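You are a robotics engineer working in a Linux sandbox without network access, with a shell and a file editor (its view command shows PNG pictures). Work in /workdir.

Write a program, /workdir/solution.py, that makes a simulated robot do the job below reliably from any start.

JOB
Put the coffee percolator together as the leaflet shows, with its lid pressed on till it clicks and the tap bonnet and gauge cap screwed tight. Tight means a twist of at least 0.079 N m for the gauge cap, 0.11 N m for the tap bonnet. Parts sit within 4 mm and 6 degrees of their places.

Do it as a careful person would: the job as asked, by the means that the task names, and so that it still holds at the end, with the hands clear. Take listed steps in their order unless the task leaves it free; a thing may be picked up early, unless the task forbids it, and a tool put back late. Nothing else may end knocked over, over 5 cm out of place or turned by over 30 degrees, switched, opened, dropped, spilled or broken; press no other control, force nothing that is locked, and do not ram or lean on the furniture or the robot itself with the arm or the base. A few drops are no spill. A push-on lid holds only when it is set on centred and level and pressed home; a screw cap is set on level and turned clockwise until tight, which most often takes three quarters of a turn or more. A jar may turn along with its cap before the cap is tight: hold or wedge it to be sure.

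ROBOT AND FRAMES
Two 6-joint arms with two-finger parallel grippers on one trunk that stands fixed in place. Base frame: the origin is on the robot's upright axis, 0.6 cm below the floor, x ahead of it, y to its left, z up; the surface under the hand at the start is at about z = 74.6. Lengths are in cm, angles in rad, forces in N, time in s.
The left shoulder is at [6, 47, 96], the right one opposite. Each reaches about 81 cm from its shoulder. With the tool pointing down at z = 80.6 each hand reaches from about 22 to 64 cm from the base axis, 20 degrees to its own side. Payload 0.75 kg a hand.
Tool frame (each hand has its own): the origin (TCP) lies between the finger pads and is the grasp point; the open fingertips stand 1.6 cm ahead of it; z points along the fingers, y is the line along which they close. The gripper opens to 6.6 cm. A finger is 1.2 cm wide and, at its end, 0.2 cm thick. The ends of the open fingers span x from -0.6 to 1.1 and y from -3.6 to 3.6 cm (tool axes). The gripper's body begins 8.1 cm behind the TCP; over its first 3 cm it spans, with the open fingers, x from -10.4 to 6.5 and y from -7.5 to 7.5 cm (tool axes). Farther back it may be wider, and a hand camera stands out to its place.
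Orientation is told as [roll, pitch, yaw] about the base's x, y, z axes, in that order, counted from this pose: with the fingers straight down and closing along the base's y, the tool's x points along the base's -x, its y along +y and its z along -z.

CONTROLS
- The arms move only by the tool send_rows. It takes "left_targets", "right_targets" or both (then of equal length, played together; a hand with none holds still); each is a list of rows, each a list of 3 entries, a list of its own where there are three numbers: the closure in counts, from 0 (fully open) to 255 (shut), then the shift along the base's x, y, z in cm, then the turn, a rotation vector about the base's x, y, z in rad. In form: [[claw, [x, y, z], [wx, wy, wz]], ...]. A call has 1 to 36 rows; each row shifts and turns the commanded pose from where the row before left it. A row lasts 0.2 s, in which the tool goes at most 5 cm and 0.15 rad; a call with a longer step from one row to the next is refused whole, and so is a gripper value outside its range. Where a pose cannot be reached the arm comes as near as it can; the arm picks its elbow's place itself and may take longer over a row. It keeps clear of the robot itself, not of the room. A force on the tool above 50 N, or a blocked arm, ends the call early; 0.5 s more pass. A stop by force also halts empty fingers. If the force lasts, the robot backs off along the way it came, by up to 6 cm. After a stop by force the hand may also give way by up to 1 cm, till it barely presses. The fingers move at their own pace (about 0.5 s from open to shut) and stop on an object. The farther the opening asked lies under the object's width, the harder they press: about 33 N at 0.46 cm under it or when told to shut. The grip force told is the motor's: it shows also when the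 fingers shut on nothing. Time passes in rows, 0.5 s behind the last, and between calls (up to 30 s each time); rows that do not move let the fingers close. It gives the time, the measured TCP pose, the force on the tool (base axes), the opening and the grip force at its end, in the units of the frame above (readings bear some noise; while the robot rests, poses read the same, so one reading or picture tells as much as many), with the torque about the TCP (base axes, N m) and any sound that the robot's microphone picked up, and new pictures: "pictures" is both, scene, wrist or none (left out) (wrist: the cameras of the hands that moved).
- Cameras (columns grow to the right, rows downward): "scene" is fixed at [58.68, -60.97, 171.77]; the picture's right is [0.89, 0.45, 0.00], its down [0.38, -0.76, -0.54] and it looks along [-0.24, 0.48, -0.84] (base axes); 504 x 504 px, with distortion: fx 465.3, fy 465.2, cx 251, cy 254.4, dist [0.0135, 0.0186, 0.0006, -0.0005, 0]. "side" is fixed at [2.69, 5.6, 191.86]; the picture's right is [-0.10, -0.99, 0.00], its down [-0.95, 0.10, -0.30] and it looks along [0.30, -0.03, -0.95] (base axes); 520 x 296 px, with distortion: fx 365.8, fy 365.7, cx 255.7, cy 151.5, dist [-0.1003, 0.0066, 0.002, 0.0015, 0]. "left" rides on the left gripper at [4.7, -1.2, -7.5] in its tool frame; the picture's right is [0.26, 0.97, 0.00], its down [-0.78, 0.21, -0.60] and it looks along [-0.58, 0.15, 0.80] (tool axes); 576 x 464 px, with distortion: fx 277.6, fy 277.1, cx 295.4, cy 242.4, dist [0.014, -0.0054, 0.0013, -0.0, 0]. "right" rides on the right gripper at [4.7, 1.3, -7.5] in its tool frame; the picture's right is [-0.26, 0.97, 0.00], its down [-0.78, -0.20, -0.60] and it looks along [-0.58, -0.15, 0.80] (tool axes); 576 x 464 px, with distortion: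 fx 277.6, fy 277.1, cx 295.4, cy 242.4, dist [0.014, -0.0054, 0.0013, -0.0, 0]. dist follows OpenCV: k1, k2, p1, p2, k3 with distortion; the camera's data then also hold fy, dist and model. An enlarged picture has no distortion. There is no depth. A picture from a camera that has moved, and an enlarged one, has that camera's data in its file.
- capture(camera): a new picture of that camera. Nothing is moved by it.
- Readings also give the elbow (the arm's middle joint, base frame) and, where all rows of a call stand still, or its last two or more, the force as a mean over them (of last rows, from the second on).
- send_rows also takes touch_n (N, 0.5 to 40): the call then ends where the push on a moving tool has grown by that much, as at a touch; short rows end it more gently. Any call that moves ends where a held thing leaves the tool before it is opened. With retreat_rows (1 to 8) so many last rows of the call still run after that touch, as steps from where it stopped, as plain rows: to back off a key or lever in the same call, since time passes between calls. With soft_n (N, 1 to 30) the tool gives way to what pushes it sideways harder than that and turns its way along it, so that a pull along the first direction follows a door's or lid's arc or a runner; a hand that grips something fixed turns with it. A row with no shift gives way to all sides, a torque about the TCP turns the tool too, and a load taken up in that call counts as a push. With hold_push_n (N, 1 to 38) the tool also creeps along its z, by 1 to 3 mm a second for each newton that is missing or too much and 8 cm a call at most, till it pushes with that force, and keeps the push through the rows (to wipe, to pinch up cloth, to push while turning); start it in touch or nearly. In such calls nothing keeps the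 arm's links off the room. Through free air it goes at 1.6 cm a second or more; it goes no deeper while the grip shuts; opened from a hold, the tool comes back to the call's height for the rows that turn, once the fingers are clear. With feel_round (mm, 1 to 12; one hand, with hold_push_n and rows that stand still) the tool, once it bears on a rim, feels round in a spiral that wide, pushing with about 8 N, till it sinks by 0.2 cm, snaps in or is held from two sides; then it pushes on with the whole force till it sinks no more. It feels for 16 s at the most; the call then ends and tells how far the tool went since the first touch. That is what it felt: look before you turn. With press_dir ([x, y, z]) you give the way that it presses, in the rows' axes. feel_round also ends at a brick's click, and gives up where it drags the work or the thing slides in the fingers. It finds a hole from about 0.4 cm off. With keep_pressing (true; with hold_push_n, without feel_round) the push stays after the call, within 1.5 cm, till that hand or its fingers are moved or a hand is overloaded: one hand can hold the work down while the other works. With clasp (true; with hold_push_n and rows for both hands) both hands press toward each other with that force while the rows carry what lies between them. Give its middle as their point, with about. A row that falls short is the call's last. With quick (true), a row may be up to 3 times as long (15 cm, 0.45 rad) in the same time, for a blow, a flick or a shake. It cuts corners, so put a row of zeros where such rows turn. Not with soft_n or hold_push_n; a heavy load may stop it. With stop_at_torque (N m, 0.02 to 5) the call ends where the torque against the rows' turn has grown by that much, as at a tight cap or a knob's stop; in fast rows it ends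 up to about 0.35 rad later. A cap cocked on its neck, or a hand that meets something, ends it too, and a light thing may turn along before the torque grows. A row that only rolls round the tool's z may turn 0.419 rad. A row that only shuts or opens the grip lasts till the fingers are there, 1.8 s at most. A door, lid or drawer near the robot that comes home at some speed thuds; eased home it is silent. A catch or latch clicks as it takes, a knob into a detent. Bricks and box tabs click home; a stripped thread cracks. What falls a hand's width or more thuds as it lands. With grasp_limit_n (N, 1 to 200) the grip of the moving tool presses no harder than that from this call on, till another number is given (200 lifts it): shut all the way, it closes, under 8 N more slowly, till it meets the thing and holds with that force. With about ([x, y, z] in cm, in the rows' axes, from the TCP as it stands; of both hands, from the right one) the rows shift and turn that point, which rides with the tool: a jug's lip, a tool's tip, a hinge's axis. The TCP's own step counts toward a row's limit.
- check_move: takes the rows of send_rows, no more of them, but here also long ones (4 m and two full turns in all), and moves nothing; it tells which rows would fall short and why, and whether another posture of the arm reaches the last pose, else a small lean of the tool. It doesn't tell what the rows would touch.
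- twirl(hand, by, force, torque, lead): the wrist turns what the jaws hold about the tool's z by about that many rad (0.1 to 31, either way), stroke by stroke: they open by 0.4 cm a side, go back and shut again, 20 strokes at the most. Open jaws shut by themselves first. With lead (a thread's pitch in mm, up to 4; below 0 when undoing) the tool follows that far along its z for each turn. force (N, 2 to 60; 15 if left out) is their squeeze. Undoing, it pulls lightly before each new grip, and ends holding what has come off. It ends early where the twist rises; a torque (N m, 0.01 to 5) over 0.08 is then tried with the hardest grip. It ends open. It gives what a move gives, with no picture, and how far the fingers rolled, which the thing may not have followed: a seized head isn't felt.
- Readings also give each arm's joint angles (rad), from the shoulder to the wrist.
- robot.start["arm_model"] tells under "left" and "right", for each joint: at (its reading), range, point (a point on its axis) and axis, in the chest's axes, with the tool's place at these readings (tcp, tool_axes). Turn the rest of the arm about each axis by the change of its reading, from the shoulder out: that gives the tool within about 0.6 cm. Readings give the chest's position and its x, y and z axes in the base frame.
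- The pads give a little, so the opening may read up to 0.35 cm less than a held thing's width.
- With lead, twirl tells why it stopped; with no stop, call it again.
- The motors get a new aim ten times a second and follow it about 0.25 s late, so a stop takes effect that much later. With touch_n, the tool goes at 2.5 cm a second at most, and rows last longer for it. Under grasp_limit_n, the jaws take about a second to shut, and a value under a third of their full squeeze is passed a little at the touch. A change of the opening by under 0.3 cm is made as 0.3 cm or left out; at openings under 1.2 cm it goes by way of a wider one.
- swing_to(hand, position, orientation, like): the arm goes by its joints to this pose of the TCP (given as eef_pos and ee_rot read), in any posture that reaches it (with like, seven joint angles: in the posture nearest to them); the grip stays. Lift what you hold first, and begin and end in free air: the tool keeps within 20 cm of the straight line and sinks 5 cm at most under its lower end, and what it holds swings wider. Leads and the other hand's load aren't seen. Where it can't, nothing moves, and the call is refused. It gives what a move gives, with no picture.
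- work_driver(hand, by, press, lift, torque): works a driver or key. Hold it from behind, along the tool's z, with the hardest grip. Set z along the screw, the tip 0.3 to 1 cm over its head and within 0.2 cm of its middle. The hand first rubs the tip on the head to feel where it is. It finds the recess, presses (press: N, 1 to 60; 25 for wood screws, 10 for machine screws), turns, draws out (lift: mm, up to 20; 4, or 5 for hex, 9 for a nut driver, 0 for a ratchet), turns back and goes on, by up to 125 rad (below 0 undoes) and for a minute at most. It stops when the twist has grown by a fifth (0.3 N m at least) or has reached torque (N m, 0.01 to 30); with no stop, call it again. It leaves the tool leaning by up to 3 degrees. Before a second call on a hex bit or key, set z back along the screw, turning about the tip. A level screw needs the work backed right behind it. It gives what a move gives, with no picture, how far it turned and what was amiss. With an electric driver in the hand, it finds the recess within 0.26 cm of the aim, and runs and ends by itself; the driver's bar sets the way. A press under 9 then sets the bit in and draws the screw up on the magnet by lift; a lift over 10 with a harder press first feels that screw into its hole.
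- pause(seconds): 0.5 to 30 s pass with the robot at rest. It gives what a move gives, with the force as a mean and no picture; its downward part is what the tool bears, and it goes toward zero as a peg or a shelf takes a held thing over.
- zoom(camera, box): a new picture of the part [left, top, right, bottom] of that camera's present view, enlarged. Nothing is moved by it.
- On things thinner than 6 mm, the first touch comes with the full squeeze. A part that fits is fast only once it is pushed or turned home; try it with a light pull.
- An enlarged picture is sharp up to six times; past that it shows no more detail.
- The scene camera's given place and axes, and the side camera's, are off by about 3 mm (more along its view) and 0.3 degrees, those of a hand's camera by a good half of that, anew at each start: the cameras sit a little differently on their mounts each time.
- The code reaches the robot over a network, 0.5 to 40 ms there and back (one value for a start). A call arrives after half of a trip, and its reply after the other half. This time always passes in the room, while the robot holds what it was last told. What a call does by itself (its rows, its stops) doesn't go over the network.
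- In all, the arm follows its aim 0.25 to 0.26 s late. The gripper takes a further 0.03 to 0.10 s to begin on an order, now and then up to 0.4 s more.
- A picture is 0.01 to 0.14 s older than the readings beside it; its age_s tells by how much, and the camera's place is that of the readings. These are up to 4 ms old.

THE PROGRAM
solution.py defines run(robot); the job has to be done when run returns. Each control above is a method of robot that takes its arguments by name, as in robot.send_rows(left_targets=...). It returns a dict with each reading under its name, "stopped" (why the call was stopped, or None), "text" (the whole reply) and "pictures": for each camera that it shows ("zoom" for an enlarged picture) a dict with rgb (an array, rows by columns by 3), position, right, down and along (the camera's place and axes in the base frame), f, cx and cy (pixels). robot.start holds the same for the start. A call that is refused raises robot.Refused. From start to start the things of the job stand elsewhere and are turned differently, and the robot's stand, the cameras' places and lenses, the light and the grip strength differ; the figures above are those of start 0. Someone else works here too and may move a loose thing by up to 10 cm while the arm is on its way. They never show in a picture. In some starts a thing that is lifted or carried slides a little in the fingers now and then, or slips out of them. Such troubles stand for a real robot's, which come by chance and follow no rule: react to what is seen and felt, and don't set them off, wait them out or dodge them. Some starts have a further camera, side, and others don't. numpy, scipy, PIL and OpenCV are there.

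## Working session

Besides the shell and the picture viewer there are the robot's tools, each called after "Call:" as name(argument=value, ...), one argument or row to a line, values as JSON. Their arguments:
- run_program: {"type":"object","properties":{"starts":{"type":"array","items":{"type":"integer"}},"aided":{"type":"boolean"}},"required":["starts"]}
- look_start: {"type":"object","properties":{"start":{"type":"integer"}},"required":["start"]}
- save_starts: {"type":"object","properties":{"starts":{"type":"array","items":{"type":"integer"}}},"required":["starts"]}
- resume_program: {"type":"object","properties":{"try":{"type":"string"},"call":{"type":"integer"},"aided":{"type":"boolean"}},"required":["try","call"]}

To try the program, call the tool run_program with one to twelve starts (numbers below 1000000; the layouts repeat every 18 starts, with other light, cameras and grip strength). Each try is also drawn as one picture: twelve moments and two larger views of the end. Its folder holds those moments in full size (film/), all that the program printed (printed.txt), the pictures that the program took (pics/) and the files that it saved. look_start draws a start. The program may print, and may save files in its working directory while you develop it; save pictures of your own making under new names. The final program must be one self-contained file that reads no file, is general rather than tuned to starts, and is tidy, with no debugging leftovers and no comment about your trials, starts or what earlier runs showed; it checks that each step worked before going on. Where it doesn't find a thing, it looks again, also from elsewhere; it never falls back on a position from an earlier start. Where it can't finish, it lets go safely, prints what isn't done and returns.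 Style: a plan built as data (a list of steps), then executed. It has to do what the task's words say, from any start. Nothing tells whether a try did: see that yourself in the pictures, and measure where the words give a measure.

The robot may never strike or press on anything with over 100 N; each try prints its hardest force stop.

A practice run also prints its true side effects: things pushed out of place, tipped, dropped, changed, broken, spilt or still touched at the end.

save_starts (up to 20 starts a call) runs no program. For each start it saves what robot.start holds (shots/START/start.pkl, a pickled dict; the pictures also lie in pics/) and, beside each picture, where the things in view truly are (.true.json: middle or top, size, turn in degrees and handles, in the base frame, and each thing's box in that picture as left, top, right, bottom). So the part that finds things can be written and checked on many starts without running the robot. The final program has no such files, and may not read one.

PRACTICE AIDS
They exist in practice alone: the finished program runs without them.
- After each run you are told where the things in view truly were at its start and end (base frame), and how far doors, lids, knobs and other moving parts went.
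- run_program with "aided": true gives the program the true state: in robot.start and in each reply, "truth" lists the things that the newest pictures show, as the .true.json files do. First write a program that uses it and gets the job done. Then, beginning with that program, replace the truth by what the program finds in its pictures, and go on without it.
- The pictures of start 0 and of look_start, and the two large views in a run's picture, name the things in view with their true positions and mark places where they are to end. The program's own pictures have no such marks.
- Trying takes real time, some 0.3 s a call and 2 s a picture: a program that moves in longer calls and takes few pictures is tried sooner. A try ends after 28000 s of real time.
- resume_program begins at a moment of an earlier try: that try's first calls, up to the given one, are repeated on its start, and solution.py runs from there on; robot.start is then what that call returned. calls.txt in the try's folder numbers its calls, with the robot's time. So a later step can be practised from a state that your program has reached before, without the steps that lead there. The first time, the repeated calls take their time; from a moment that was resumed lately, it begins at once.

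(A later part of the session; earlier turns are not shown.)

View /workdir/v/scenes0.png

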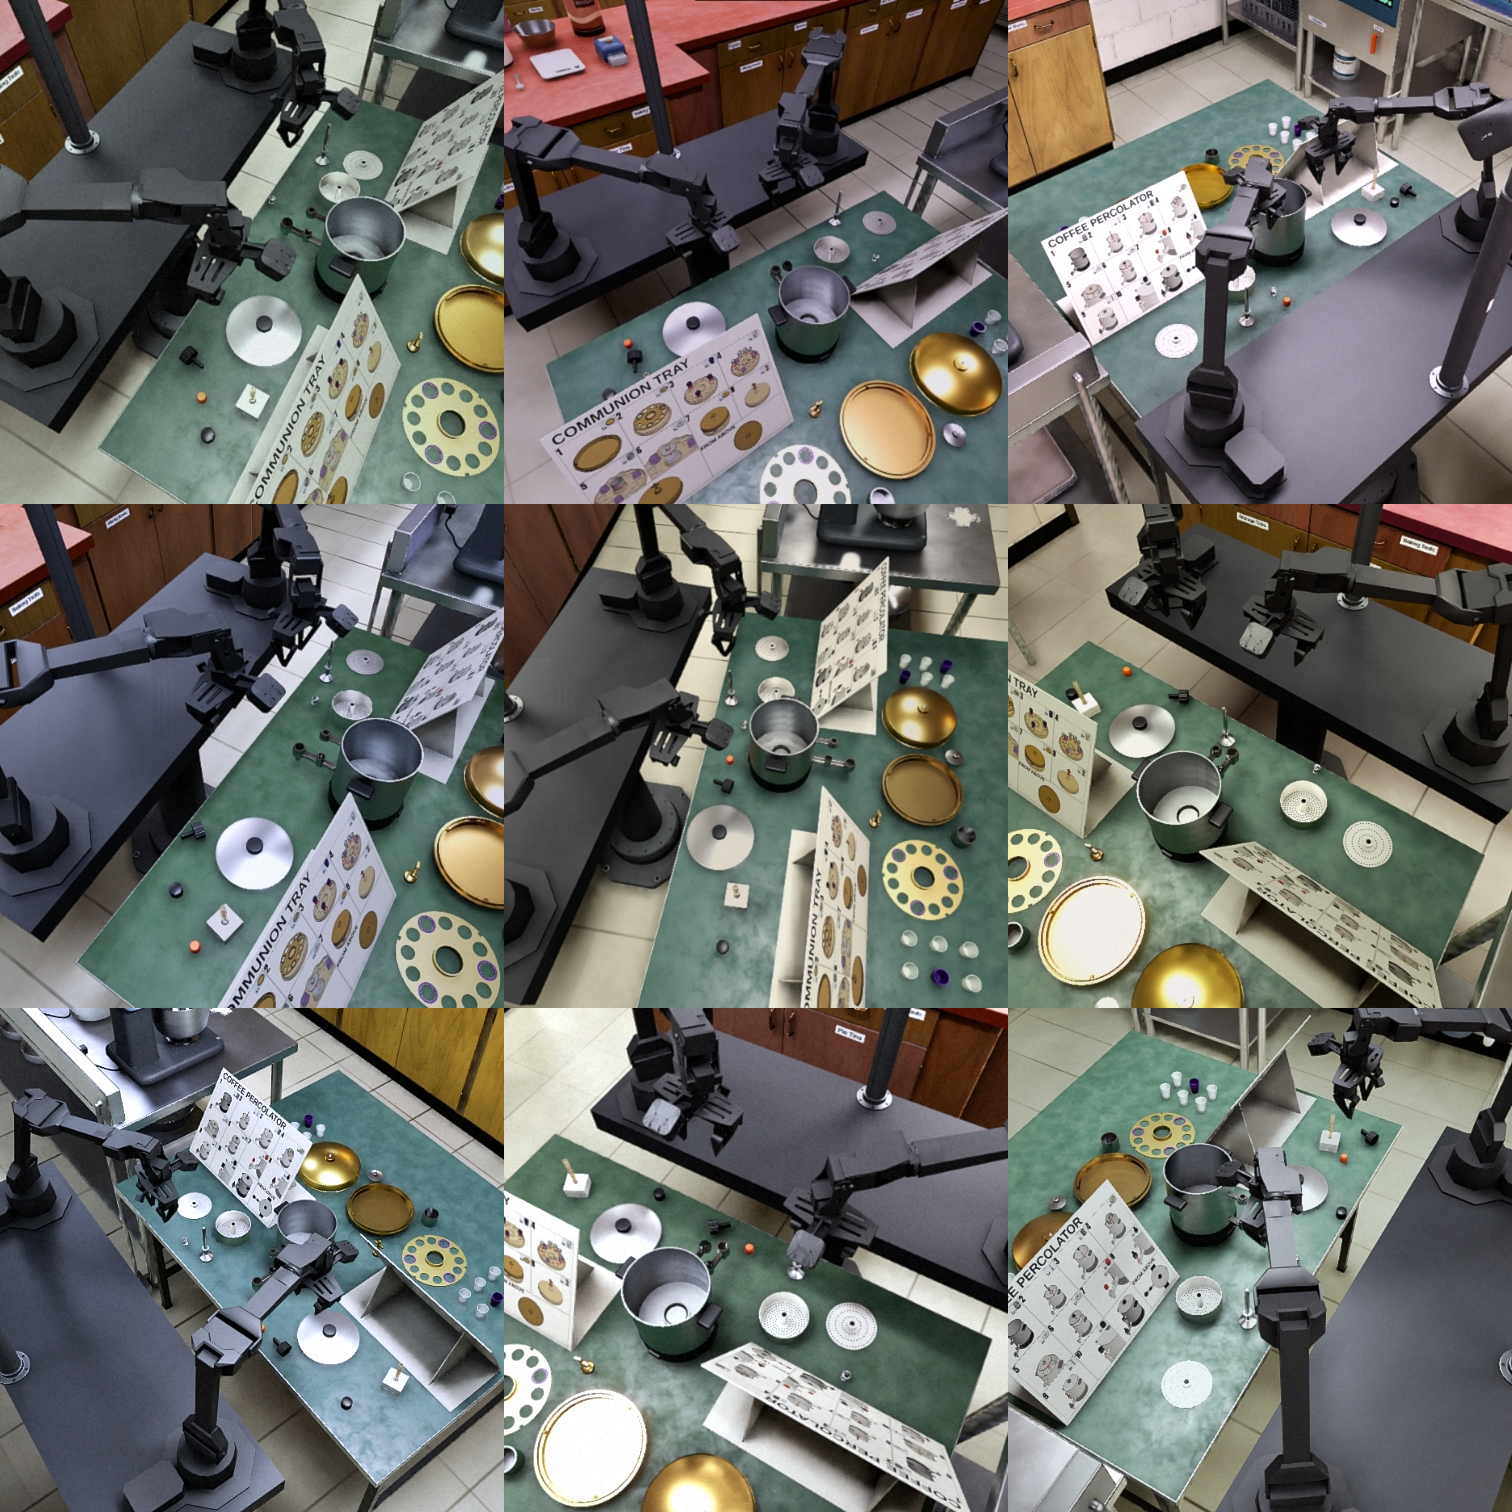

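View /workdir/v/sides.png

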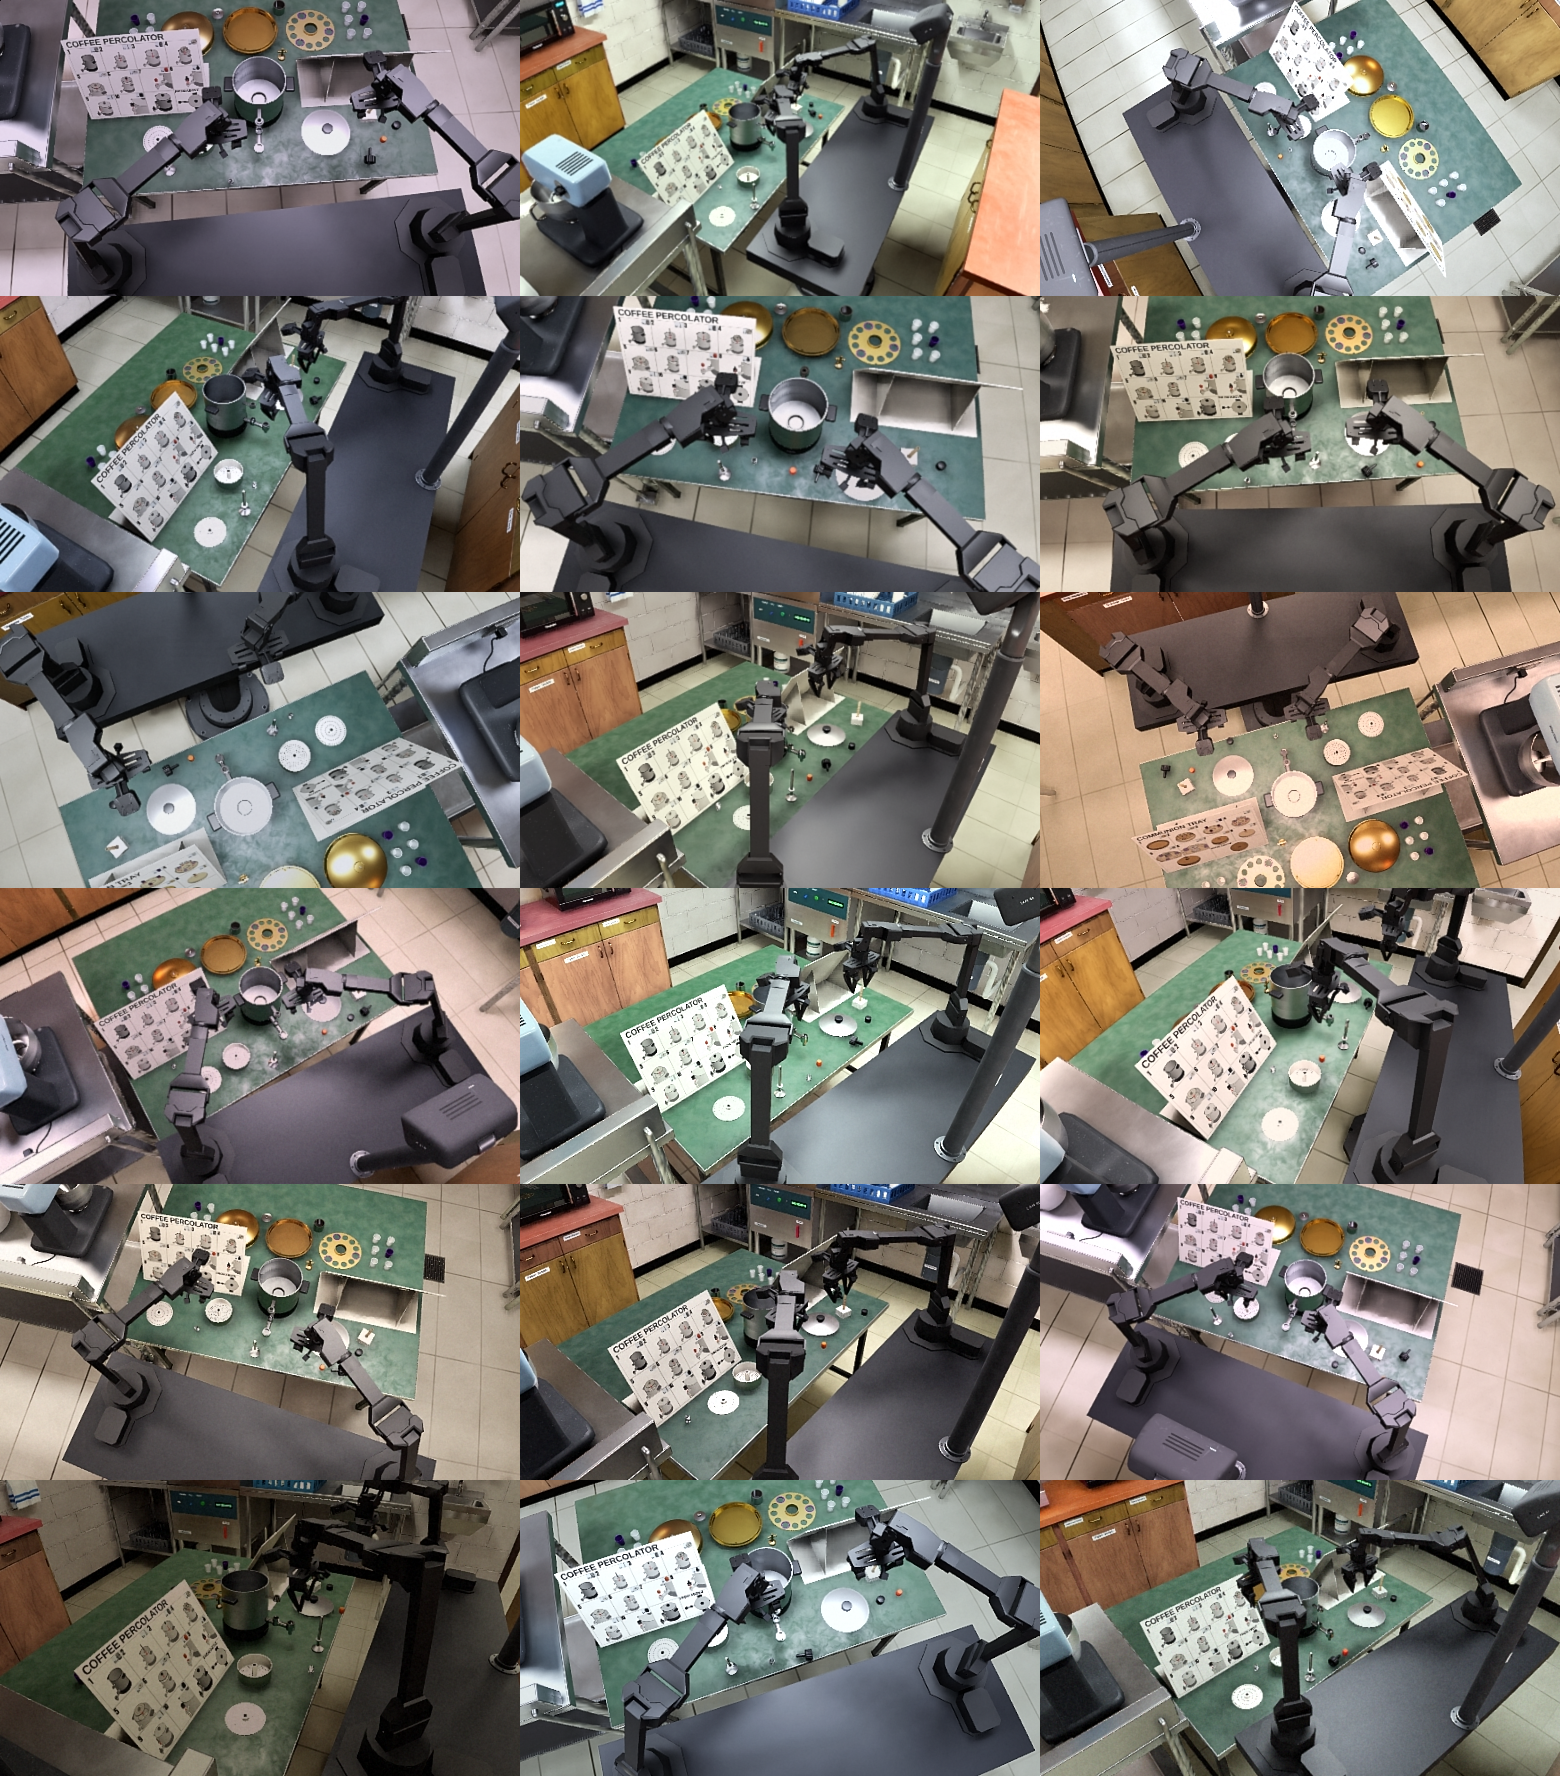

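```bash
cd /workdir; cat > tab.py <<'E'
import json,glob,sys,pickle
def truth(s):
    T={}
    for f in glob.glob(f'shots/{s}/pics/*.true.json'):
        for t in json.load(open(f))['things']:
            n=t['name']
            if n=='leaflet': n+= 'L' if t['centre'][1]>0 else 'R'
            T[n]=t
    return T
if __name__=='__main__':
    A={s:truth(s) for s in range(18)}
    names=sorted({n for T in A.values() for n in T})
    for n in names:
        print(n)
        for s,T in A.items():
            if n in T:
                t=T[n]; print('  ',s,t['centre'],t['size'],t['yaw'],t['tilt'],t['foot_top_z'],{k:v for k,v in t.items() if k not in('name','centre','size','yaw','tilt','foot_top_z','box')} or '')
E
python3 tab.py
```

```text
brass cross
   1 [74.6, -11.9, 76.6] [3.4, 2.6, 6.2] 89.0 0 [73.5, 79.7] 
   2 [67.1, -15.0, 77.2] [3.4, 2.6, 6.2] 89.0 0 [74.1, 80.3] 
   9 [70.6, -6.7, 76.7] [3.4, 2.6, 6.2] 94.0 0 [73.6, 79.8] 
coffee basket
   0 [44.0, 19.8, 76.9] [10.5, 10.5, 4.5] -177.0 0 [74.6, 79.1] 
   1 [41.7, 22.1, 75.8] [10.5, 10.5, 4.5] -99.0 0 [73.5, 78.0] 
   2 [39.9, 13.3, 76.4] [10.5, 10.5, 4.5] -93.0 0 [74.1, 78.6] 
   3 [45.3, 23.0, 77.1] [10.5, 10.5, 4.5] -66.0 0 [74.8, 79.3] 
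   4 [47.0, 27.5, 76.5] [10.5, 10.5, 4.5] 178.0 0 [74.2, 78.7] 
   5 [38.8, 23.1, 76.7] [10.5, 10.5, 4.5] -1.0 0 [74.4, 78.9] 
   6 [51.6, 10.6, 76.2] [10.5, 10.5, 4.5] -82.0 0 [74.0, 78.5] 
   7 [40.8, 6.7, 75.3] [10.5, 10.5, 4.5] -88.0 0 [73.0, 77.5] 
   8 [47.0, 16.1, 76.8] [10.5, 10.5, 4.5] -69.0 0 [74.6, 79.1] 
   9 [35.4, 20.6, 75.8] [10.5, 10.5, 4.5] -99.0 0 [73.6, 78.1] 
   10 [47.1, 12.9, 76.0] [10.5, 10.5, 4.5] -91.0 0 [73.7, 78.2] 
   11 [40.0, 25.7, 76.9] [10.5, 10.5, 4.5] 156.0 0 [74.6, 79.1] 
   12 [47.3, 30.1, 76.5] [10.5, 10.5, 4.5] -83.0 0 [74.2, 78.7] 
   13 [49.4, 11.5, 76.9] [10.5, 10.5, 4.5] -93.0 0 [74.7, 79.2] 
   14 [40.5, 23.3, 76.4] [10.5, 10.5, 4.5] -77.0 0 [74.2, 78.7] 
   15 [47.2, 28.7, 76.8] [10.5, 10.5, 4.5] -85.0 0 [74.5, 79.0] 
   16 [43.4, 19.9, 75.8] [10.5, 10.5, 4.5] 73.0 0 [73.6, 78.1] 
   17 [38.8, 27.1, 76.6] [10.5, 10.5, 4.5] 99.0 0 [74.4, 78.9] 
gauge cap
   0 [43.0, -47.7, 75.7] [2.7, 2.7, 2.2] 136.0 0 [74.6, 76.8] 
   1 [43.9, -49.5, 74.6] [2.7, 2.7, 2.2] 82.0 0 [73.5, 75.7] 
   2 [34.0, -45.6, 75.2] [2.7, 2.7, 2.2] -57.0 0 [74.1, 76.3] 
   3 [33.0, -39.6, 75.9] [2.7, 2.7, 2.2] 97.0 0 [74.8, 77.0] 
   4 [50.7, -41.3, 75.3] [2.7, 2.7, 2.2] 14.0 0 [74.2, 76.4] 
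   5 [47.2, -45.2, 75.5] [2.7, 2.7, 2.2] 156.0 0 [74.4, 76.6] 
   6 [43.8, -51.6, 75.1] [2.7, 2.7, 2.2] -32.0 0 [74.0, 76.2] 
   7 [25.9, -35.7, 74.1] [2.7, 2.7, 2.2] 26.0 0 [73.0, 75.2] 
   8 [30.7, -24.9, 75.7] [2.7, 2.7, 2.2] -88.0 0 [74.6, 76.8] 
   9 [30.1, -29.2, 74.7] [2.7, 2.7, 2.2] 172.0 0 [73.6, 75.8] 
   10 [39.5, -42.7, 74.8] [2.7, 2.7, 2.2] -13.0 0 [73.7, 75.9] 
   11 [47.7, -50.9, 75.7] [2.7, 2.7, 2.2] -36.0 0 [74.6, 76.8] 
   12 [49.5, -26.9, 75.3] [2.7, 2.7, 2.2] 75.0 0 [74.2, 76.4] 
   13 [38.2, -53.4, 75.8] [2.7, 2.7, 2.2] 63.0 0 [74.7, 76.9] 
   14 [32.2, -19.4, 75.3] [2.7, 2.7, 2.2] 3.0 0 [74.2, 76.4] 
   15 [42.7, -34.5, 75.6] [2.7, 2.7, 2.2] 144.0 0 [74.5, 76.7] 
   16 [37.7, -38.9, 74.7] [2.7, 2.7, 2.2] -84.0 0 [73.6, 75.8] 
   17 [40.3, -36.1, 75.5] [2.7, 2.7, 2.2] -7.0 0 [74.4, 76.6] 
gauge tube
   0 [48.0, -38.4, 80.3] [1.2, 1.2, 10.4] -93.0 0 [75.1, 85.5] 
   1 [49.3, -40.3, 79.2] [1.2, 1.2, 10.4] -97.0 0 [74.0, 84.4] 
   2 [41.5, -43.8, 79.8] [1.2, 1.2, 10.4] -93.0 0 [74.6, 85.0] 
   3 [45.3, -40.6, 80.5] [1.2, 1.2, 10.4] -105.0 0 [75.3, 85.7] 
   4 [51.0, -30.4, 79.9] [1.2, 1.2, 10.4] -83.0 0 [74.7, 85.1] 
   5 [47.9, -38.7, 80.1] [1.2, 1.2, 10.4] -106.0 0 [74.9, 85.3] 
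   6 [57.4, -54.2, 79.7] [1.2, 1.2, 10.4] -68.0 0 [74.5, 84.9] 
   7 [33.7, -54.7, 78.7] [1.2, 1.2, 10.4] -63.0 0 [73.5, 83.9] 
   8 [44.9, -46.3, 80.3] [1.2, 1.2, 10.4] -73.0 0 [75.1, 85.5] 
   9 [38.1, -37.6, 79.3] [1.2, 1.2, 10.4] -88.0 0 [74.1, 84.5] 
   10 [49.8, -49.5, 79.4] [1.2, 1.2, 10.4] -85.0 0 [74.2, 84.6] 
   11 [38.1, -42.0, 80.3] [1.2, 1.2, 10.4] -98.0 0 [75.1, 85.5] 
   12 [56.2, -27.9, 79.9] [1.2, 1.2, 10.4] -104.0 0 [74.7, 85.1] 
   13 [45.4, -46.9, 80.4] [1.2, 1.2, 10.4] -105.0 0 [75.2, 85.6] 
   14 [43.0, -33.6, 79.9] [1.2, 1.2, 10.4] -93.0 0 [74.7, 85.1] 
   15 [49.4, -31.4, 80.2] [1.2, 1.2, 10.4] -102.0 0 [75.0, 85.4] 
   16 [48.3, -40.1, 79.3] [1.2, 1.2, 10.4] -90.0 0 [74.1, 84.5] 
   17 [47.1, -33.8, 80.1] [1.2, 1.2, 10.4] -101.0 0 [74.9, 85.3] 
leafletL
   0 [65.6, 36.4, 87.9] [42.0, 19.3, 26.5] -92.0 0 [74.6, 101.2] 
   1 [64.3, 36.2, 86.8] [42.0, 19.3, 26.5] -90.0 0 [73.5, 100.1] 
   2 [57.7, 32.9, 87.4] [42.0, 19.3, 26.5] -91.0 0 [74.1, 100.7] 
   4 [66.1, 42.5, 87.5] [42.0, 19.3, 26.5] -85.0 0 [74.2, 100.8] 
   7 [57.8, 23.9, 86.3] [42.0, 19.3, 26.5] -90.0 0 [73.0, 99.6] 
   8 [64.5, 33.4, 87.8] [42.0, 19.3, 26.5] -88.0 0 [74.6, 101.1] 
   9 [57.1, 40.2, 86.8] [42.0, 19.3, 26.5] -86.0 0 [73.6, 100.1] 
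   10 [64.0, 31.2, 87.0] [42.0, 19.3, 26.5] -88.0 0 [73.7, 100.3] 
   11 [66.0, 35.9, 87.9] [42.0, 19.3, 26.5] -91.0 0 [74.6, 101.2] 
   12 [64.3, 46.8, 87.5] [42.0, 19.3, 26.5] -82.0 0 [74.2, 100.8] 
   13 [67.3, 26.4, 87.9] [42.0, 19.3, 26.5] -87.0 0 [74.7, 101.2] 
   15 [64.1, 47.2, 87.8] [42.0, 19.3, 26.5] -85.0 0 [74.5, 101.1] 
   17 [58.9, 46.6, 87.6] [42.0, 19.3, 26.5] -85.0 0 [74.4, 100.9] 
leafletR
   0 [62.1, -37.5, 87.9] [42.0, 19.3, 26.5] 88.0 0 [74.6, 101.2] 
   1 [63.4, -37.9, 86.8] [42.0, 19.3, 26.5] 89.0 0 [73.5, 100.1] 
   2 [56.1, -41.1, 87.4] [42.0, 19.3, 26.5] 89.0 0 [74.1, 100.7] 
   3 [61.7, -38.7, 88.1] [42.0, 19.3, 26.5] 87.0 0 [74.8, 101.4] 
   6 [72.4, -46.5, 87.2] [42.0, 19.3, 26.5] 93.0 0 [74.0, 100.5] 
   9 [61.9, -33.7, 86.8] [42.0, 19.3, 26.5] 94.0 0 [73.6, 100.1] 
   16 [61.9, -36.6, 86.9] [42.0, 19.3, 26.5] 91.0 0 [73.6, 100.1] 
   17 [64.4, -27.2, 87.6] [42.0, 19.3, 26.5] 95.0 0 [74.4, 100.9] 
percolator lid
   0 [43.1, -22.9, 76.9] [16.6, 16.6, 4.6] 88.0 0 [74.6, 79.2] 
   1 [39.8, -24.3, 75.8] [16.6, 16.6, 4.6] 89.0 0 [73.5, 78.1] 
   2 [33.9, -29.5, 76.4] [16.6, 16.6, 4.6] 91.0 0 [74.1, 78.7] 
   3 [42.7, -24.3, 77.1] [16.6, 16.6, 4.6] 87.0 0 [74.8, 79.4] 
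   4 [43.1, -17.4, 76.5] [16.6, 16.6, 4.6] 98.0 0 [74.2, 78.8] 
   5 [44.5, -22.0, 76.7] [16.6, 16.6, 4.6] 91.0 0 [74.4, 79.0] 
   6 [52.1, -33.9, 76.3] [16.6, 16.6, 4.6] 93.0 0 [74.0, 78.6] 
   7 [38.8, -36.3, 75.3] [16.6, 16.6, 4.6] 90.0 0 [73.0, 77.6] 
   8 [45.0, -26.9, 76.9] [16.6, 16.6, 4.6] 89.0 0 [74.6, 79.2] 
   9 [41.3, -21.7, 75.9] [16.6, 16.6, 4.6] 94.0 0 [73.6, 78.2] 
   10 [46.2, -30.1, 76.0] [16.6, 16.6, 4.6] 92.0 0 [73.7, 78.3] 
   11 [43.6, -25.9, 76.9] [16.6, 16.6, 4.6] 94.0 0 [74.6, 79.2] 
   12 [51.2, -14.0, 76.5] [16.6, 16.6, 4.6] 97.0 0 [74.2, 78.8] 
   13 [48.7, -33.3, 77.0] [16.6, 16.6, 4.6] 95.0 0 [74.7, 79.3] 
   14 [44.8, -20.6, 76.5] [16.6, 16.6, 4.6] 94.0 0 [74.2, 78.8] 
   15 [44.5, -17.3, 76.8] [16.6, 16.6, 4.6] 95.0 0 [74.5, 79.1] 
   16 [38.2, -25.7, 75.9] [16.6, 16.6, 4.6] 92.0 0 [73.6, 78.2] 
   17 [39.9, -18.2, 76.7] [16.6, 16.6, 4.6] 94.0 0 [74.4, 79.0] 
percolator pot
   0 [49.8, -0.7, 84.6] [21.6, 27.7, 20.0] -96.0 0 [74.6, 94.6] 
   1 [53.0, -0.1, 83.5] [21.6, 27.7, 20.0] -98.0 0 [73.5, 93.5] 
   2 [49.1, -5.3, 84.1] [21.6, 27.7, 20.0] 86.0 0 [74.1, 94.1] 
   3 [53.0, -0.1, 84.8] [21.6, 27.7, 20.0] -92.0 0 [74.8, 94.8] 
   4 [58.2, 6.0, 84.2] [21.6, 27.7, 20.0] 92.0 0 [74.2, 94.2] 
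   5 [52.4, 5.1, 84.4] [21.6, 27.7, 20.0] -85.0 0 [74.4, 94.4] 
   6 [56.0, -11.4, 84.0] [21.6, 27.7, 20.0] -84.0 0 [74.0, 94.0] 
   7 [47.2, -12.0, 83.0] [21.6, 27.7, 20.0] -92.0 0 [73.0, 93.0] 
   8 [54.6, -4.9, 84.6] [21.6, 27.7, 20.0] -91.0 0 [74.6, 94.6] 
   9 [46.0, 1.9, 83.6] [21.6, 27.7, 20.0] -86.0 0 [73.6, 93.6] 
   10 [55.9, -5.8, 83.7] [21.6, 27.7, 20.0] -87.0 0 [73.7, 93.7] 
   11 [52.7, -1.0, 84.6] [21.6, 27.7, 20.0] -100.0 0 [74.6, 94.6] 
   12 [55.6, 9.7, 84.2] [21.6, 27.7, 20.0] -87.0 0 [74.2, 94.2] 
   13 [56.0, -11.0, 84.7] [21.6, 27.7, 20.0] -88.0 0 [74.7, 94.7] 
   14 [49.7, 3.1, 84.2] [21.6, 27.7, 20.0] -94.0 0 [74.2, 94.2] 
   15 [56.2, 8.7, 84.5] [21.6, 27.7, 20.0] -92.0 0 [74.5, 94.5] 
   16 [45.9, -1.4, 83.6] [21.6, 27.7, 20.0] -94.0 0 [73.6, 93.6] 
   17 [47.7, 8.8, 84.4] [21.6, 27.7, 20.0] -83.0 0 [74.4, 94.4] 
pump stem
   0 [35.6, 30.5, 81.4] [4.0, 4.0, 13.5] -108.0 0 [74.6, 88.1] 
   1 [30.9, 33.9, 80.3] [4.0, 4.0, 13.5] 62.0 0 [73.5, 87.0] 
   2 [28.7, 19.0, 80.9] [4.0, 4.0, 13.5] 144.0 0 [74.1, 87.6] 
   3 [34.0, 33.2, 81.6] [4.0, 4.0, 13.5] -170.0 0 [74.8, 88.3] 
   4 [34.4, 24.1, 81.0] [4.0, 4.0, 13.5] 119.0 0 [74.2, 87.7] 
   5 [34.0, -2.9, 81.2] [4.0, 4.0, 13.5] -136.0 0 [74.4, 87.9] 
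   6 [40.0, 7.7, 80.7] [4.0, 4.0, 13.5] -63.0 0 [74.0, 87.5] 
   7 [28.5, 3.6, 79.8] [4.0, 4.0, 13.5] 134.0 0 [73.0, 86.5] 
   8 [35.2, 14.4, 81.3] [4.0, 4.0, 13.5] -39.0 0 [74.6, 88.1] 
   9 [27.3, 8.5, 80.3] [4.0, 4.0, 13.5] -104.0 0 [73.6, 87.1] 
   10 [33.6, 15.4, 80.5] [4.0, 4.0, 13.5] 180.0 0 [73.7, 87.2] 
   11 [33.2, 5.3, 81.4] [4.0, 4.0, 13.5] -10.0 0 [74.6, 88.1] 
   12 [36.6, 11.3, 81.0] [4.0, 4.0, 13.5] -88.0 0 [74.2, 87.7] 
   13 [38.6, 5.4, 81.4] [4.0, 4.0, 13.5] -126.0 0 [74.7, 88.2] 
   14 [31.9, 33.3, 80.9] [4.0, 4.0, 13.5] 174.0 0 [74.2, 87.7] 
   15 [34.1, 7.8, 81.3] [4.0, 4.0, 13.5] 175.0 0 [74.5, 88.0] 
   16 [30.4, 17.3, 80.3] [4.0, 4.0, 13.5] 151.0 0 [73.6, 87.1] 
   17 [27.3, 23.4, 81.1] [4.0, 4.0, 13.5] 65.0 0 [74.4, 87.9] 
stem spring
   0 [29.3, 10.7, 75.7] [1.7, 1.7, 2.2] 29.0 0 [74.6, 76.8] 
   1 [50.2, 33.0, 74.6] [1.7, 1.7, 2.2] 103.0 0 [73.5, 75.7] 
   2 [31.3, 7.2, 75.2] [1.7, 1.7, 2.2] -128.0 0 [74.1, 76.3] 
   3 [35.2, 22.6, 75.9] [1.7, 1.7, 2.2] 110.0 0 [74.8, 77.0] 
   4 [40.3, 16.1, 75.3] [1.7, 1.7, 2.2] 173.0 0 [74.2, 76.4] 
   5 [28.2, 20.2, 75.5] [1.7, 1.7, 2.2] 165.0 0 [74.4, 76.6] 
   6 [37.7, 15.4, 75.1] [1.7, 1.7, 2.2] 114.0 0 [74.0, 76.2] 
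   7 [45.3, 23.3, 74.1] [1.7, 1.7, 2.2] 123.0 0 [73.0, 75.2] 
   8 [33.7, -6.0, 75.7] [1.7, 1.7, 2.2] -68.0 0 [74.6, 76.8] 
   9 [43.8, 44.3, 74.7] [1.7, 1.7, 2.2] 4.0 0 [73.6, 75.8] 
   10 [31.7, 2.7, 74.8] [1.7, 1.7, 2.2] 43.0 0 [73.7, 75.9] 
   11 [51.5, 26.6, 75.7] [1.7, 1.7, 2.2] -91.0 0 [74.6, 76.8] 
   12 [38.2, 36.2, 75.3] [1.7, 1.7, 2.2] -86.0 0 [74.2, 76.4] 
   13 [51.4, 37.9, 75.8] [1.7, 1.7, 2.2] 11.0 0 [74.7, 76.9] 
   14 [27.9, 25.0, 75.3] [1.7, 1.7, 2.2] 122.0 0 [74.2, 76.4] 
   15 [32.3, 19.4, 75.6] [1.7, 1.7, 2.2] 14.0 0 [74.5, 76.7] 
   16 [28.4, 4.0, 74.7] [1.7, 1.7, 2.2] 17.0 0 [73.6, 75.8] 
   17 [42.8, 36.9, 75.5] [1.7, 1.7, 2.2] 72.0 0 [74.4, 76.6] 
tap bonnet
   0 [33.1, -36.0, 76.4] [3.6, 3.6, 5.2] -12.0 90 [74.6, 78.2] 
   1 [40.1, -41.2, 75.3] [3.6, 3.6, 5.2] -23.0 90 [73.5, 77.1] 
   2 [33.8, -52.5, 75.9] [3.6, 3.6, 5.2] 180.0 90 [74.1, 77.7] 
   3 [28.9, -27.6, 76.6] [3.6, 3.6, 5.2] -128.0 90 [74.8, 78.4] 
   4 [39.8, -3.9, 76.0] [3.6, 3.6, 5.2] 171.0 90 [74.2, 77.8] 
   5 [31.3, -21.4, 76.2] [3.6, 3.6, 5.2] -55.0 90 [74.4, 78.0] 
   6 [39.7, -29.0, 75.8] [3.6, 3.6, 5.2] 97.0 90 [74.0, 77.6] 
   7 [26.9, -17.5, 74.8] [3.6, 3.6, 5.2] 130.0 90 [73.0, 76.7] 
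   8 [36.7, -53.6, 76.4] [3.6, 3.6, 5.2] -19.0 90 [74.6, 78.2] 
   9 [30.0, -37.0, 75.4] [3.6, 3.6, 5.2] -75.0 90 [73.6, 77.2] 
   10 [32.6, -26.0, 75.5] [3.6, 3.6, 5.2] -165.0 90 [73.7, 77.3] 
   11 [30.9, -20.3, 76.4] [3.6, 3.6, 5.2] 95.0 90 [74.6, 78.2] 
   12 [39.5, -20.8, 76.0] [3.6, 3.6, 5.2] 106.0 90 [74.2, 77.8] 
   13 [54.0, -57.0, 76.5] [3.6, 3.6, 5.2] 155.0 90 [74.7, 78.3] 
   14 [47.0, -44.9, 76.0] [3.6, 3.6, 5.2] -19.0 90 [74.2, 77.8] 
   15 [49.7, -40.3, 76.3] [3.6, 3.6, 5.2] 171.0 90 [74.5, 78.2] 
   16 [27.0, -6.5, 75.4] [3.6, 3.6, 5.2] 78.0 90 [73.6, 77.2] 
   17 [27.5, 10.7, 76.2] [3.6, 3.6, 5.2] -78.0 90 [74.4, 78.0] 
tap seal
   0 [38.3, -42.0, 75.7] [2.0, 2.0, 2.2] 46.0 0 [74.6, 76.8] 
   1 [34.0, -40.5, 74.6] [2.0, 2.0, 2.2] -123.0 0 [73.5, 75.7] 
   2 [26.1, 7.0, 75.2] [2.0, 2.0, 2.2] 140.0 0 [74.1, 76.3] 
   3 [42.5, -46.9, 75.9] [2.0, 2.0, 2.2] 112.0 0 [74.8, 77.0] 
   4 [39.6, 3.8, 75.3] [2.0, 2.0, 2.2] -34.0 0 [74.2, 76.4] 
   5 [32.7, -39.1, 75.5] [2.0, 2.0, 2.2] 40.0 0 [74.4, 76.6] 
   6 [38.7, -21.8, 75.1] [2.0, 2.0, 2.2] 93.0 0 [74.0, 76.2] 
   7 [28.8, -8.5, 74.1] [2.0, 2.0, 2.2] -22.0 0 [73.0, 75.2] 
   8 [38.8, -42.7, 75.7] [2.0, 2.0, 2.2] -91.0 0 [74.6, 76.8] 
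   9 [29.5, -16.0, 74.7] [2.0, 2.0, 2.2] 55.0 0 [73.6, 75.8] 
   10 [34.7, -5.8, 74.8] [2.0, 2.0, 2.2] 92.0 0 [73.7, 75.9] 
   11 [37.9, 15.1, 75.7] [2.0, 2.0, 2.2] -60.0 0 [74.6, 76.8] 
   12 [39.1, -14.9, 75.3] [2.0, 2.0, 2.2] -144.0 0 [74.2, 76.4] 
   13 [38.9, -22.0, 75.8] [2.0, 2.0, 2.2] 102.0 0 [74.7, 76.9] 
   14 [33.8, -39.5, 75.3] [2.0, 2.0, 2.2] 13.0 0 [74.2, 76.4] 
   15 [33.0, -18.3, 75.6] [2.0, 2.0, 2.2] -134.0 0 [74.5, 76.7] 
   16 [38.2, -46.4, 74.7] [2.0, 2.0, 2.2] 103.0 0 [73.6, 75.8] 
   17 [28.5, 4.9, 75.5] [2.0, 2.0, 2.2] -160.0 0 [74.4, 76.6] 
tube holder
   0 [48.0, -38.4, 76.1] [5.0, 5.0, 3.0] -93.0 0 [74.6, 77.6] 
   1 [49.3, -40.3, 75.0] [5.0, 5.0, 3.0] -97.0 0 [73.5, 76.5] 
   2 [41.5, -43.8, 75.6] [5.0, 5.0, 3.0] -93.0 0 [74.1, 77.1] 
   3 [45.3, -40.6, 76.3] [5.0, 5.0, 3.0] -105.0 0 [74.8, 77.8] 
   4 [51.0, -30.4, 75.7] [5.0, 5.0, 3.0] -83.0 0 [74.2, 77.2] 
   5 [47.9, -38.7, 75.9] [5.0, 5.0, 3.0] -106.0 0 [74.4, 77.4] 
   6 [57.4, -54.2, 75.5] [5.0, 5.0, 3.0] -68.0 0 [74.0, 77.0] 
   8 [44.9, -46.3, 76.1] [5.0, 5.0, 3.0] -73.0 0 [74.6, 77.6] 
   9 [38.1, -37.6, 75.1] [5.0, 5.0, 3.0] -88.0 0 [73.6, 76.6] 
   12 [56.2, -27.9, 75.7] [5.0, 5.0, 3.0] -104.0 0 [74.2, 77.2] 
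   13 [45.4, -46.9, 76.2] [5.0, 5.0, 3.0] -105.0 0 [74.7, 77.7] 
   14 [43.0, -33.6, 75.7] [5.0, 5.0, 3.0] -93.0 0 [74.2, 77.2] 
   16 [48.3, -40.1, 75.1] [5.0, 5.0, 3.0] -90.0 0 [73.6, 76.6] 
   17 [47.1, -33.8, 75.9] [5.0, 5.0, 3.0] -101.0 0 [74.4, 77.4] 
water spreader
   0 [46.3, 34.0, 75.3] [10.8, 10.8, 1.4] 74.0 0 [74.6, 76.0] 
   1 [39.6, 45.8, 74.2] [10.8, 10.8, 1.4] -153.0 0 [73.5, 74.9] 
   2 [35.7, 36.8, 74.8] [10.8, 10.8, 1.4] 31.0 0 [74.1, 75.5] 
   3 [41.1, 45.1, 75.5] [10.8, 10.8, 1.4] -15.0 0 [74.8, 76.2] 
   4 [41.3, 47.8, 74.9] [10.8, 10.8, 1.4] 99.0 0 [74.2, 75.6] 
   5 [37.2, 39.5, 75.1] [10.8, 10.8, 1.4] 163.0 0 [74.4, 75.8] 
   6 [47.7, 26.6, 74.7] [10.8, 10.8, 1.4] -39.0 0 [74.0, 75.4] 
   7 [34.2, 19.8, 73.7] [10.8, 10.8, 1.4] -9.0 0 [73.0, 74.4] 
   8 [38.5, 34.0, 75.3] [10.8, 10.8, 1.4] -131.0 0 [74.6, 76.0] 
   9 [33.0, 34.6, 74.3] [10.8, 10.8, 1.4] -80.0 0 [73.6, 75.0] 
   10 [40.3, 32.8, 74.4] [10.8, 10.8, 1.4] 131.0 0 [73.7, 75.1] 
   11 [40.2, 43.3, 75.3] [10.8, 10.8, 1.4] -122.0 0 [74.6, 76.0] 
   12 [39.7, 53.5, 74.9] [10.8, 10.8, 1.4] -6.0 0 [74.2, 75.6] 
   13 [48.4, 24.6, 75.4] [10.8, 10.8, 1.4] 179.0 0 [74.7, 76.1] 
   14 [44.1, 39.6, 74.9] [10.8, 10.8, 1.4] 128.0 0 [74.2, 75.6] 
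   15 [41.9, 44.5, 75.2] [10.8, 10.8, 1.4] 26.0 0 [74.5, 75.9] 
   16 [42.5, 37.7, 74.3] [10.8, 10.8, 1.4] -93.0 0 [73.6, 75.0] 
   17 [33.9, 46.5, 75.1] [10.8, 10.8, 1.4] 49.0 0 [74.4, 75.8] 
```

```bash
cd /workdir; cat > solution.py <<'E'
def run(robot):
    r=robot.zoom(camera="scene", box=[20,160,210,350])
    print(r["text"]); print({k:v for k,v in r["pictures"]["zoom"].items() if k!="rgb"}, r["pictures"]["zoom"]["rgb"].shape)
    for b in ([30,200,120,290],[110,165,200,255],[50,260,140,350],[120,220,210,310]):
        robot.zoom(camera="scene", box=b)
E
```

```text
(no output)
```

Call:
run_program(
  starts=[2],
  aided=true,
)

```text
start 2: the program ran to its end; ended at 0 s after 5 calls; force stops 0; side effects: none; picture: runs/002_start2/film.png
truly, at the start (base frame, cm): percolator pot middle [49.1, -5.3, 84.1], turned 86.0 degrees; pump stem middle [28.7, 19.0, 80.9], turned 144.0 degrees; stem spring middle [31.3, 7.2, 75.2], turned -128.0 degrees; coffee basket middle [39.9, 13.3, 76.4], turned -93.0 degrees; water spreader middle [35.7, 36.8, 74.8], turned 31.0 degrees; gauge tube middle [41.5, -43.8, 79.8], turned -93.0 degrees; tap seal middle [26.1, 7.0, 75.2], turned 140.0 degrees; percolator lid middle [33.9, -29.5, 76.4], turned 91.0 degrees; gauge cap middle [34.0, -45.6, 75.2], turned -57.0 degrees; tap bonnet middle [33.8, -52.5, 75.9], turned 180.0 degrees; leaflet middle [56.1, -41.1, 87.4], turned 89.0 degrees; tube holder middle [41.5, -43.8, 75.6], turned -93.0 degrees; leaflet middle [57.7, 32.9, 87.4], turned -91.0 degrees; brass cross middle [67.1, -15.0, 77.2], turned 89.0 degrees
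truly, at the end (base frame, cm): percolator pot middle [49.1, -5.3, 84.1], turned 86.0 degrees; pump stem middle [28.7, 19.0, 80.9], turned 144.0 degrees; stem spring middle [31.3, 7.2, 75.2], turned -128.0 degrees; coffee basket middle [39.9, 13.3, 76.4], turned -93.0 degrees; water spreader middle [35.7, 36.8, 74.8], turned 31.0 degrees; gauge tube middle [41.5, -43.8, 79.8], turned -93.0 degrees; tap seal middle [26.1, 7.0, 75.2], turned 140.0 degrees; percolator lid middle [33.9, -29.5, 76.4], turned 91.0 degrees; gauge cap middle [34.0, -45.6, 75.2], turned -57.0 degrees; tap bonnet middle [33.8, -52.5, 75.9], turned 180.0 degrees; leaflet middle [56.1, -41.1, 87.4], turned 89.0 degrees; tube holder middle [41.5, -43.8, 75.6], turned -93.0 degrees; leaflet middle [57.7, 32.9, 87.4], turned -91.0 degrees; brass cross middle [67.1, -15.0, 77.2], turned 89.0 degrees
2.65 times; it has an f, cx and cy of its own
{'position': array([-57.18,  88.84, 214.63]), 'right': array([-0.6529, -0.7574,  0.    ]), 'down': array([-0.5448,  0.4696, -0.6947]), 'along': array([ 0.5262, -0.4536, -0.7193]), 'f': 1786.6, 'cx': 612.0, 'cy': 250.3, 'age_s': 0.068} (504, 504, 3)
```

```bash
cd /workdir; ls -R runs/002_start2; cat runs/002_start2/printed.txt | head; python3 -c "
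from PIL import Image
import glob
f=sorted(glob.glob('runs/002_start2/pics/*zoom*.png'))
im=Image.new('RGB',(504*3,1008))
for i,x in enumerate(f): im.paste(Image.open(x),((i%3)*504,(i//3)*504))
im.save('v/a.png')"
```

```text
runs/002_start2:
calls.txt
film
film.png
pics
printed.txt
solution.py

runs/002_start2/film:
00_0s.png
01_0s.png
02_0s.png
03_0s.png
04_0s.png
05_0s.png
06_0s.png
07_0s.png
08_0s.png
09_0s.png
10_0s.png
11_0s.png

runs/002_start2/pics:
000_left.json
000_left.png
000_right.json
000_right.png
000_scene.json
000_scene.png
000_side.json
000_side.png
001_zoom.json
001_zoom.png
002_zoom.json
002_zoom.png
003_zoom.json
003_zoom.png
004_zoom.json
004_zoom.png
005_zoom.json
005_zoom.png
2.65 times; it has an f, cx and cy of its own
{'position': array([-57.18,  88.84, 214.63]), 'right': array([-0.6529, -0.7574,  0.    ]), 'down': array([-0.5448,  0.4696, -0.6947]), 'along': array([ 0.5262, -0.4536, -0.7193]), 'f': 1786.6, 'cx': 612.0, 'cy': 250.3, 'age_s': 0.068} (504, 504, 3)
```

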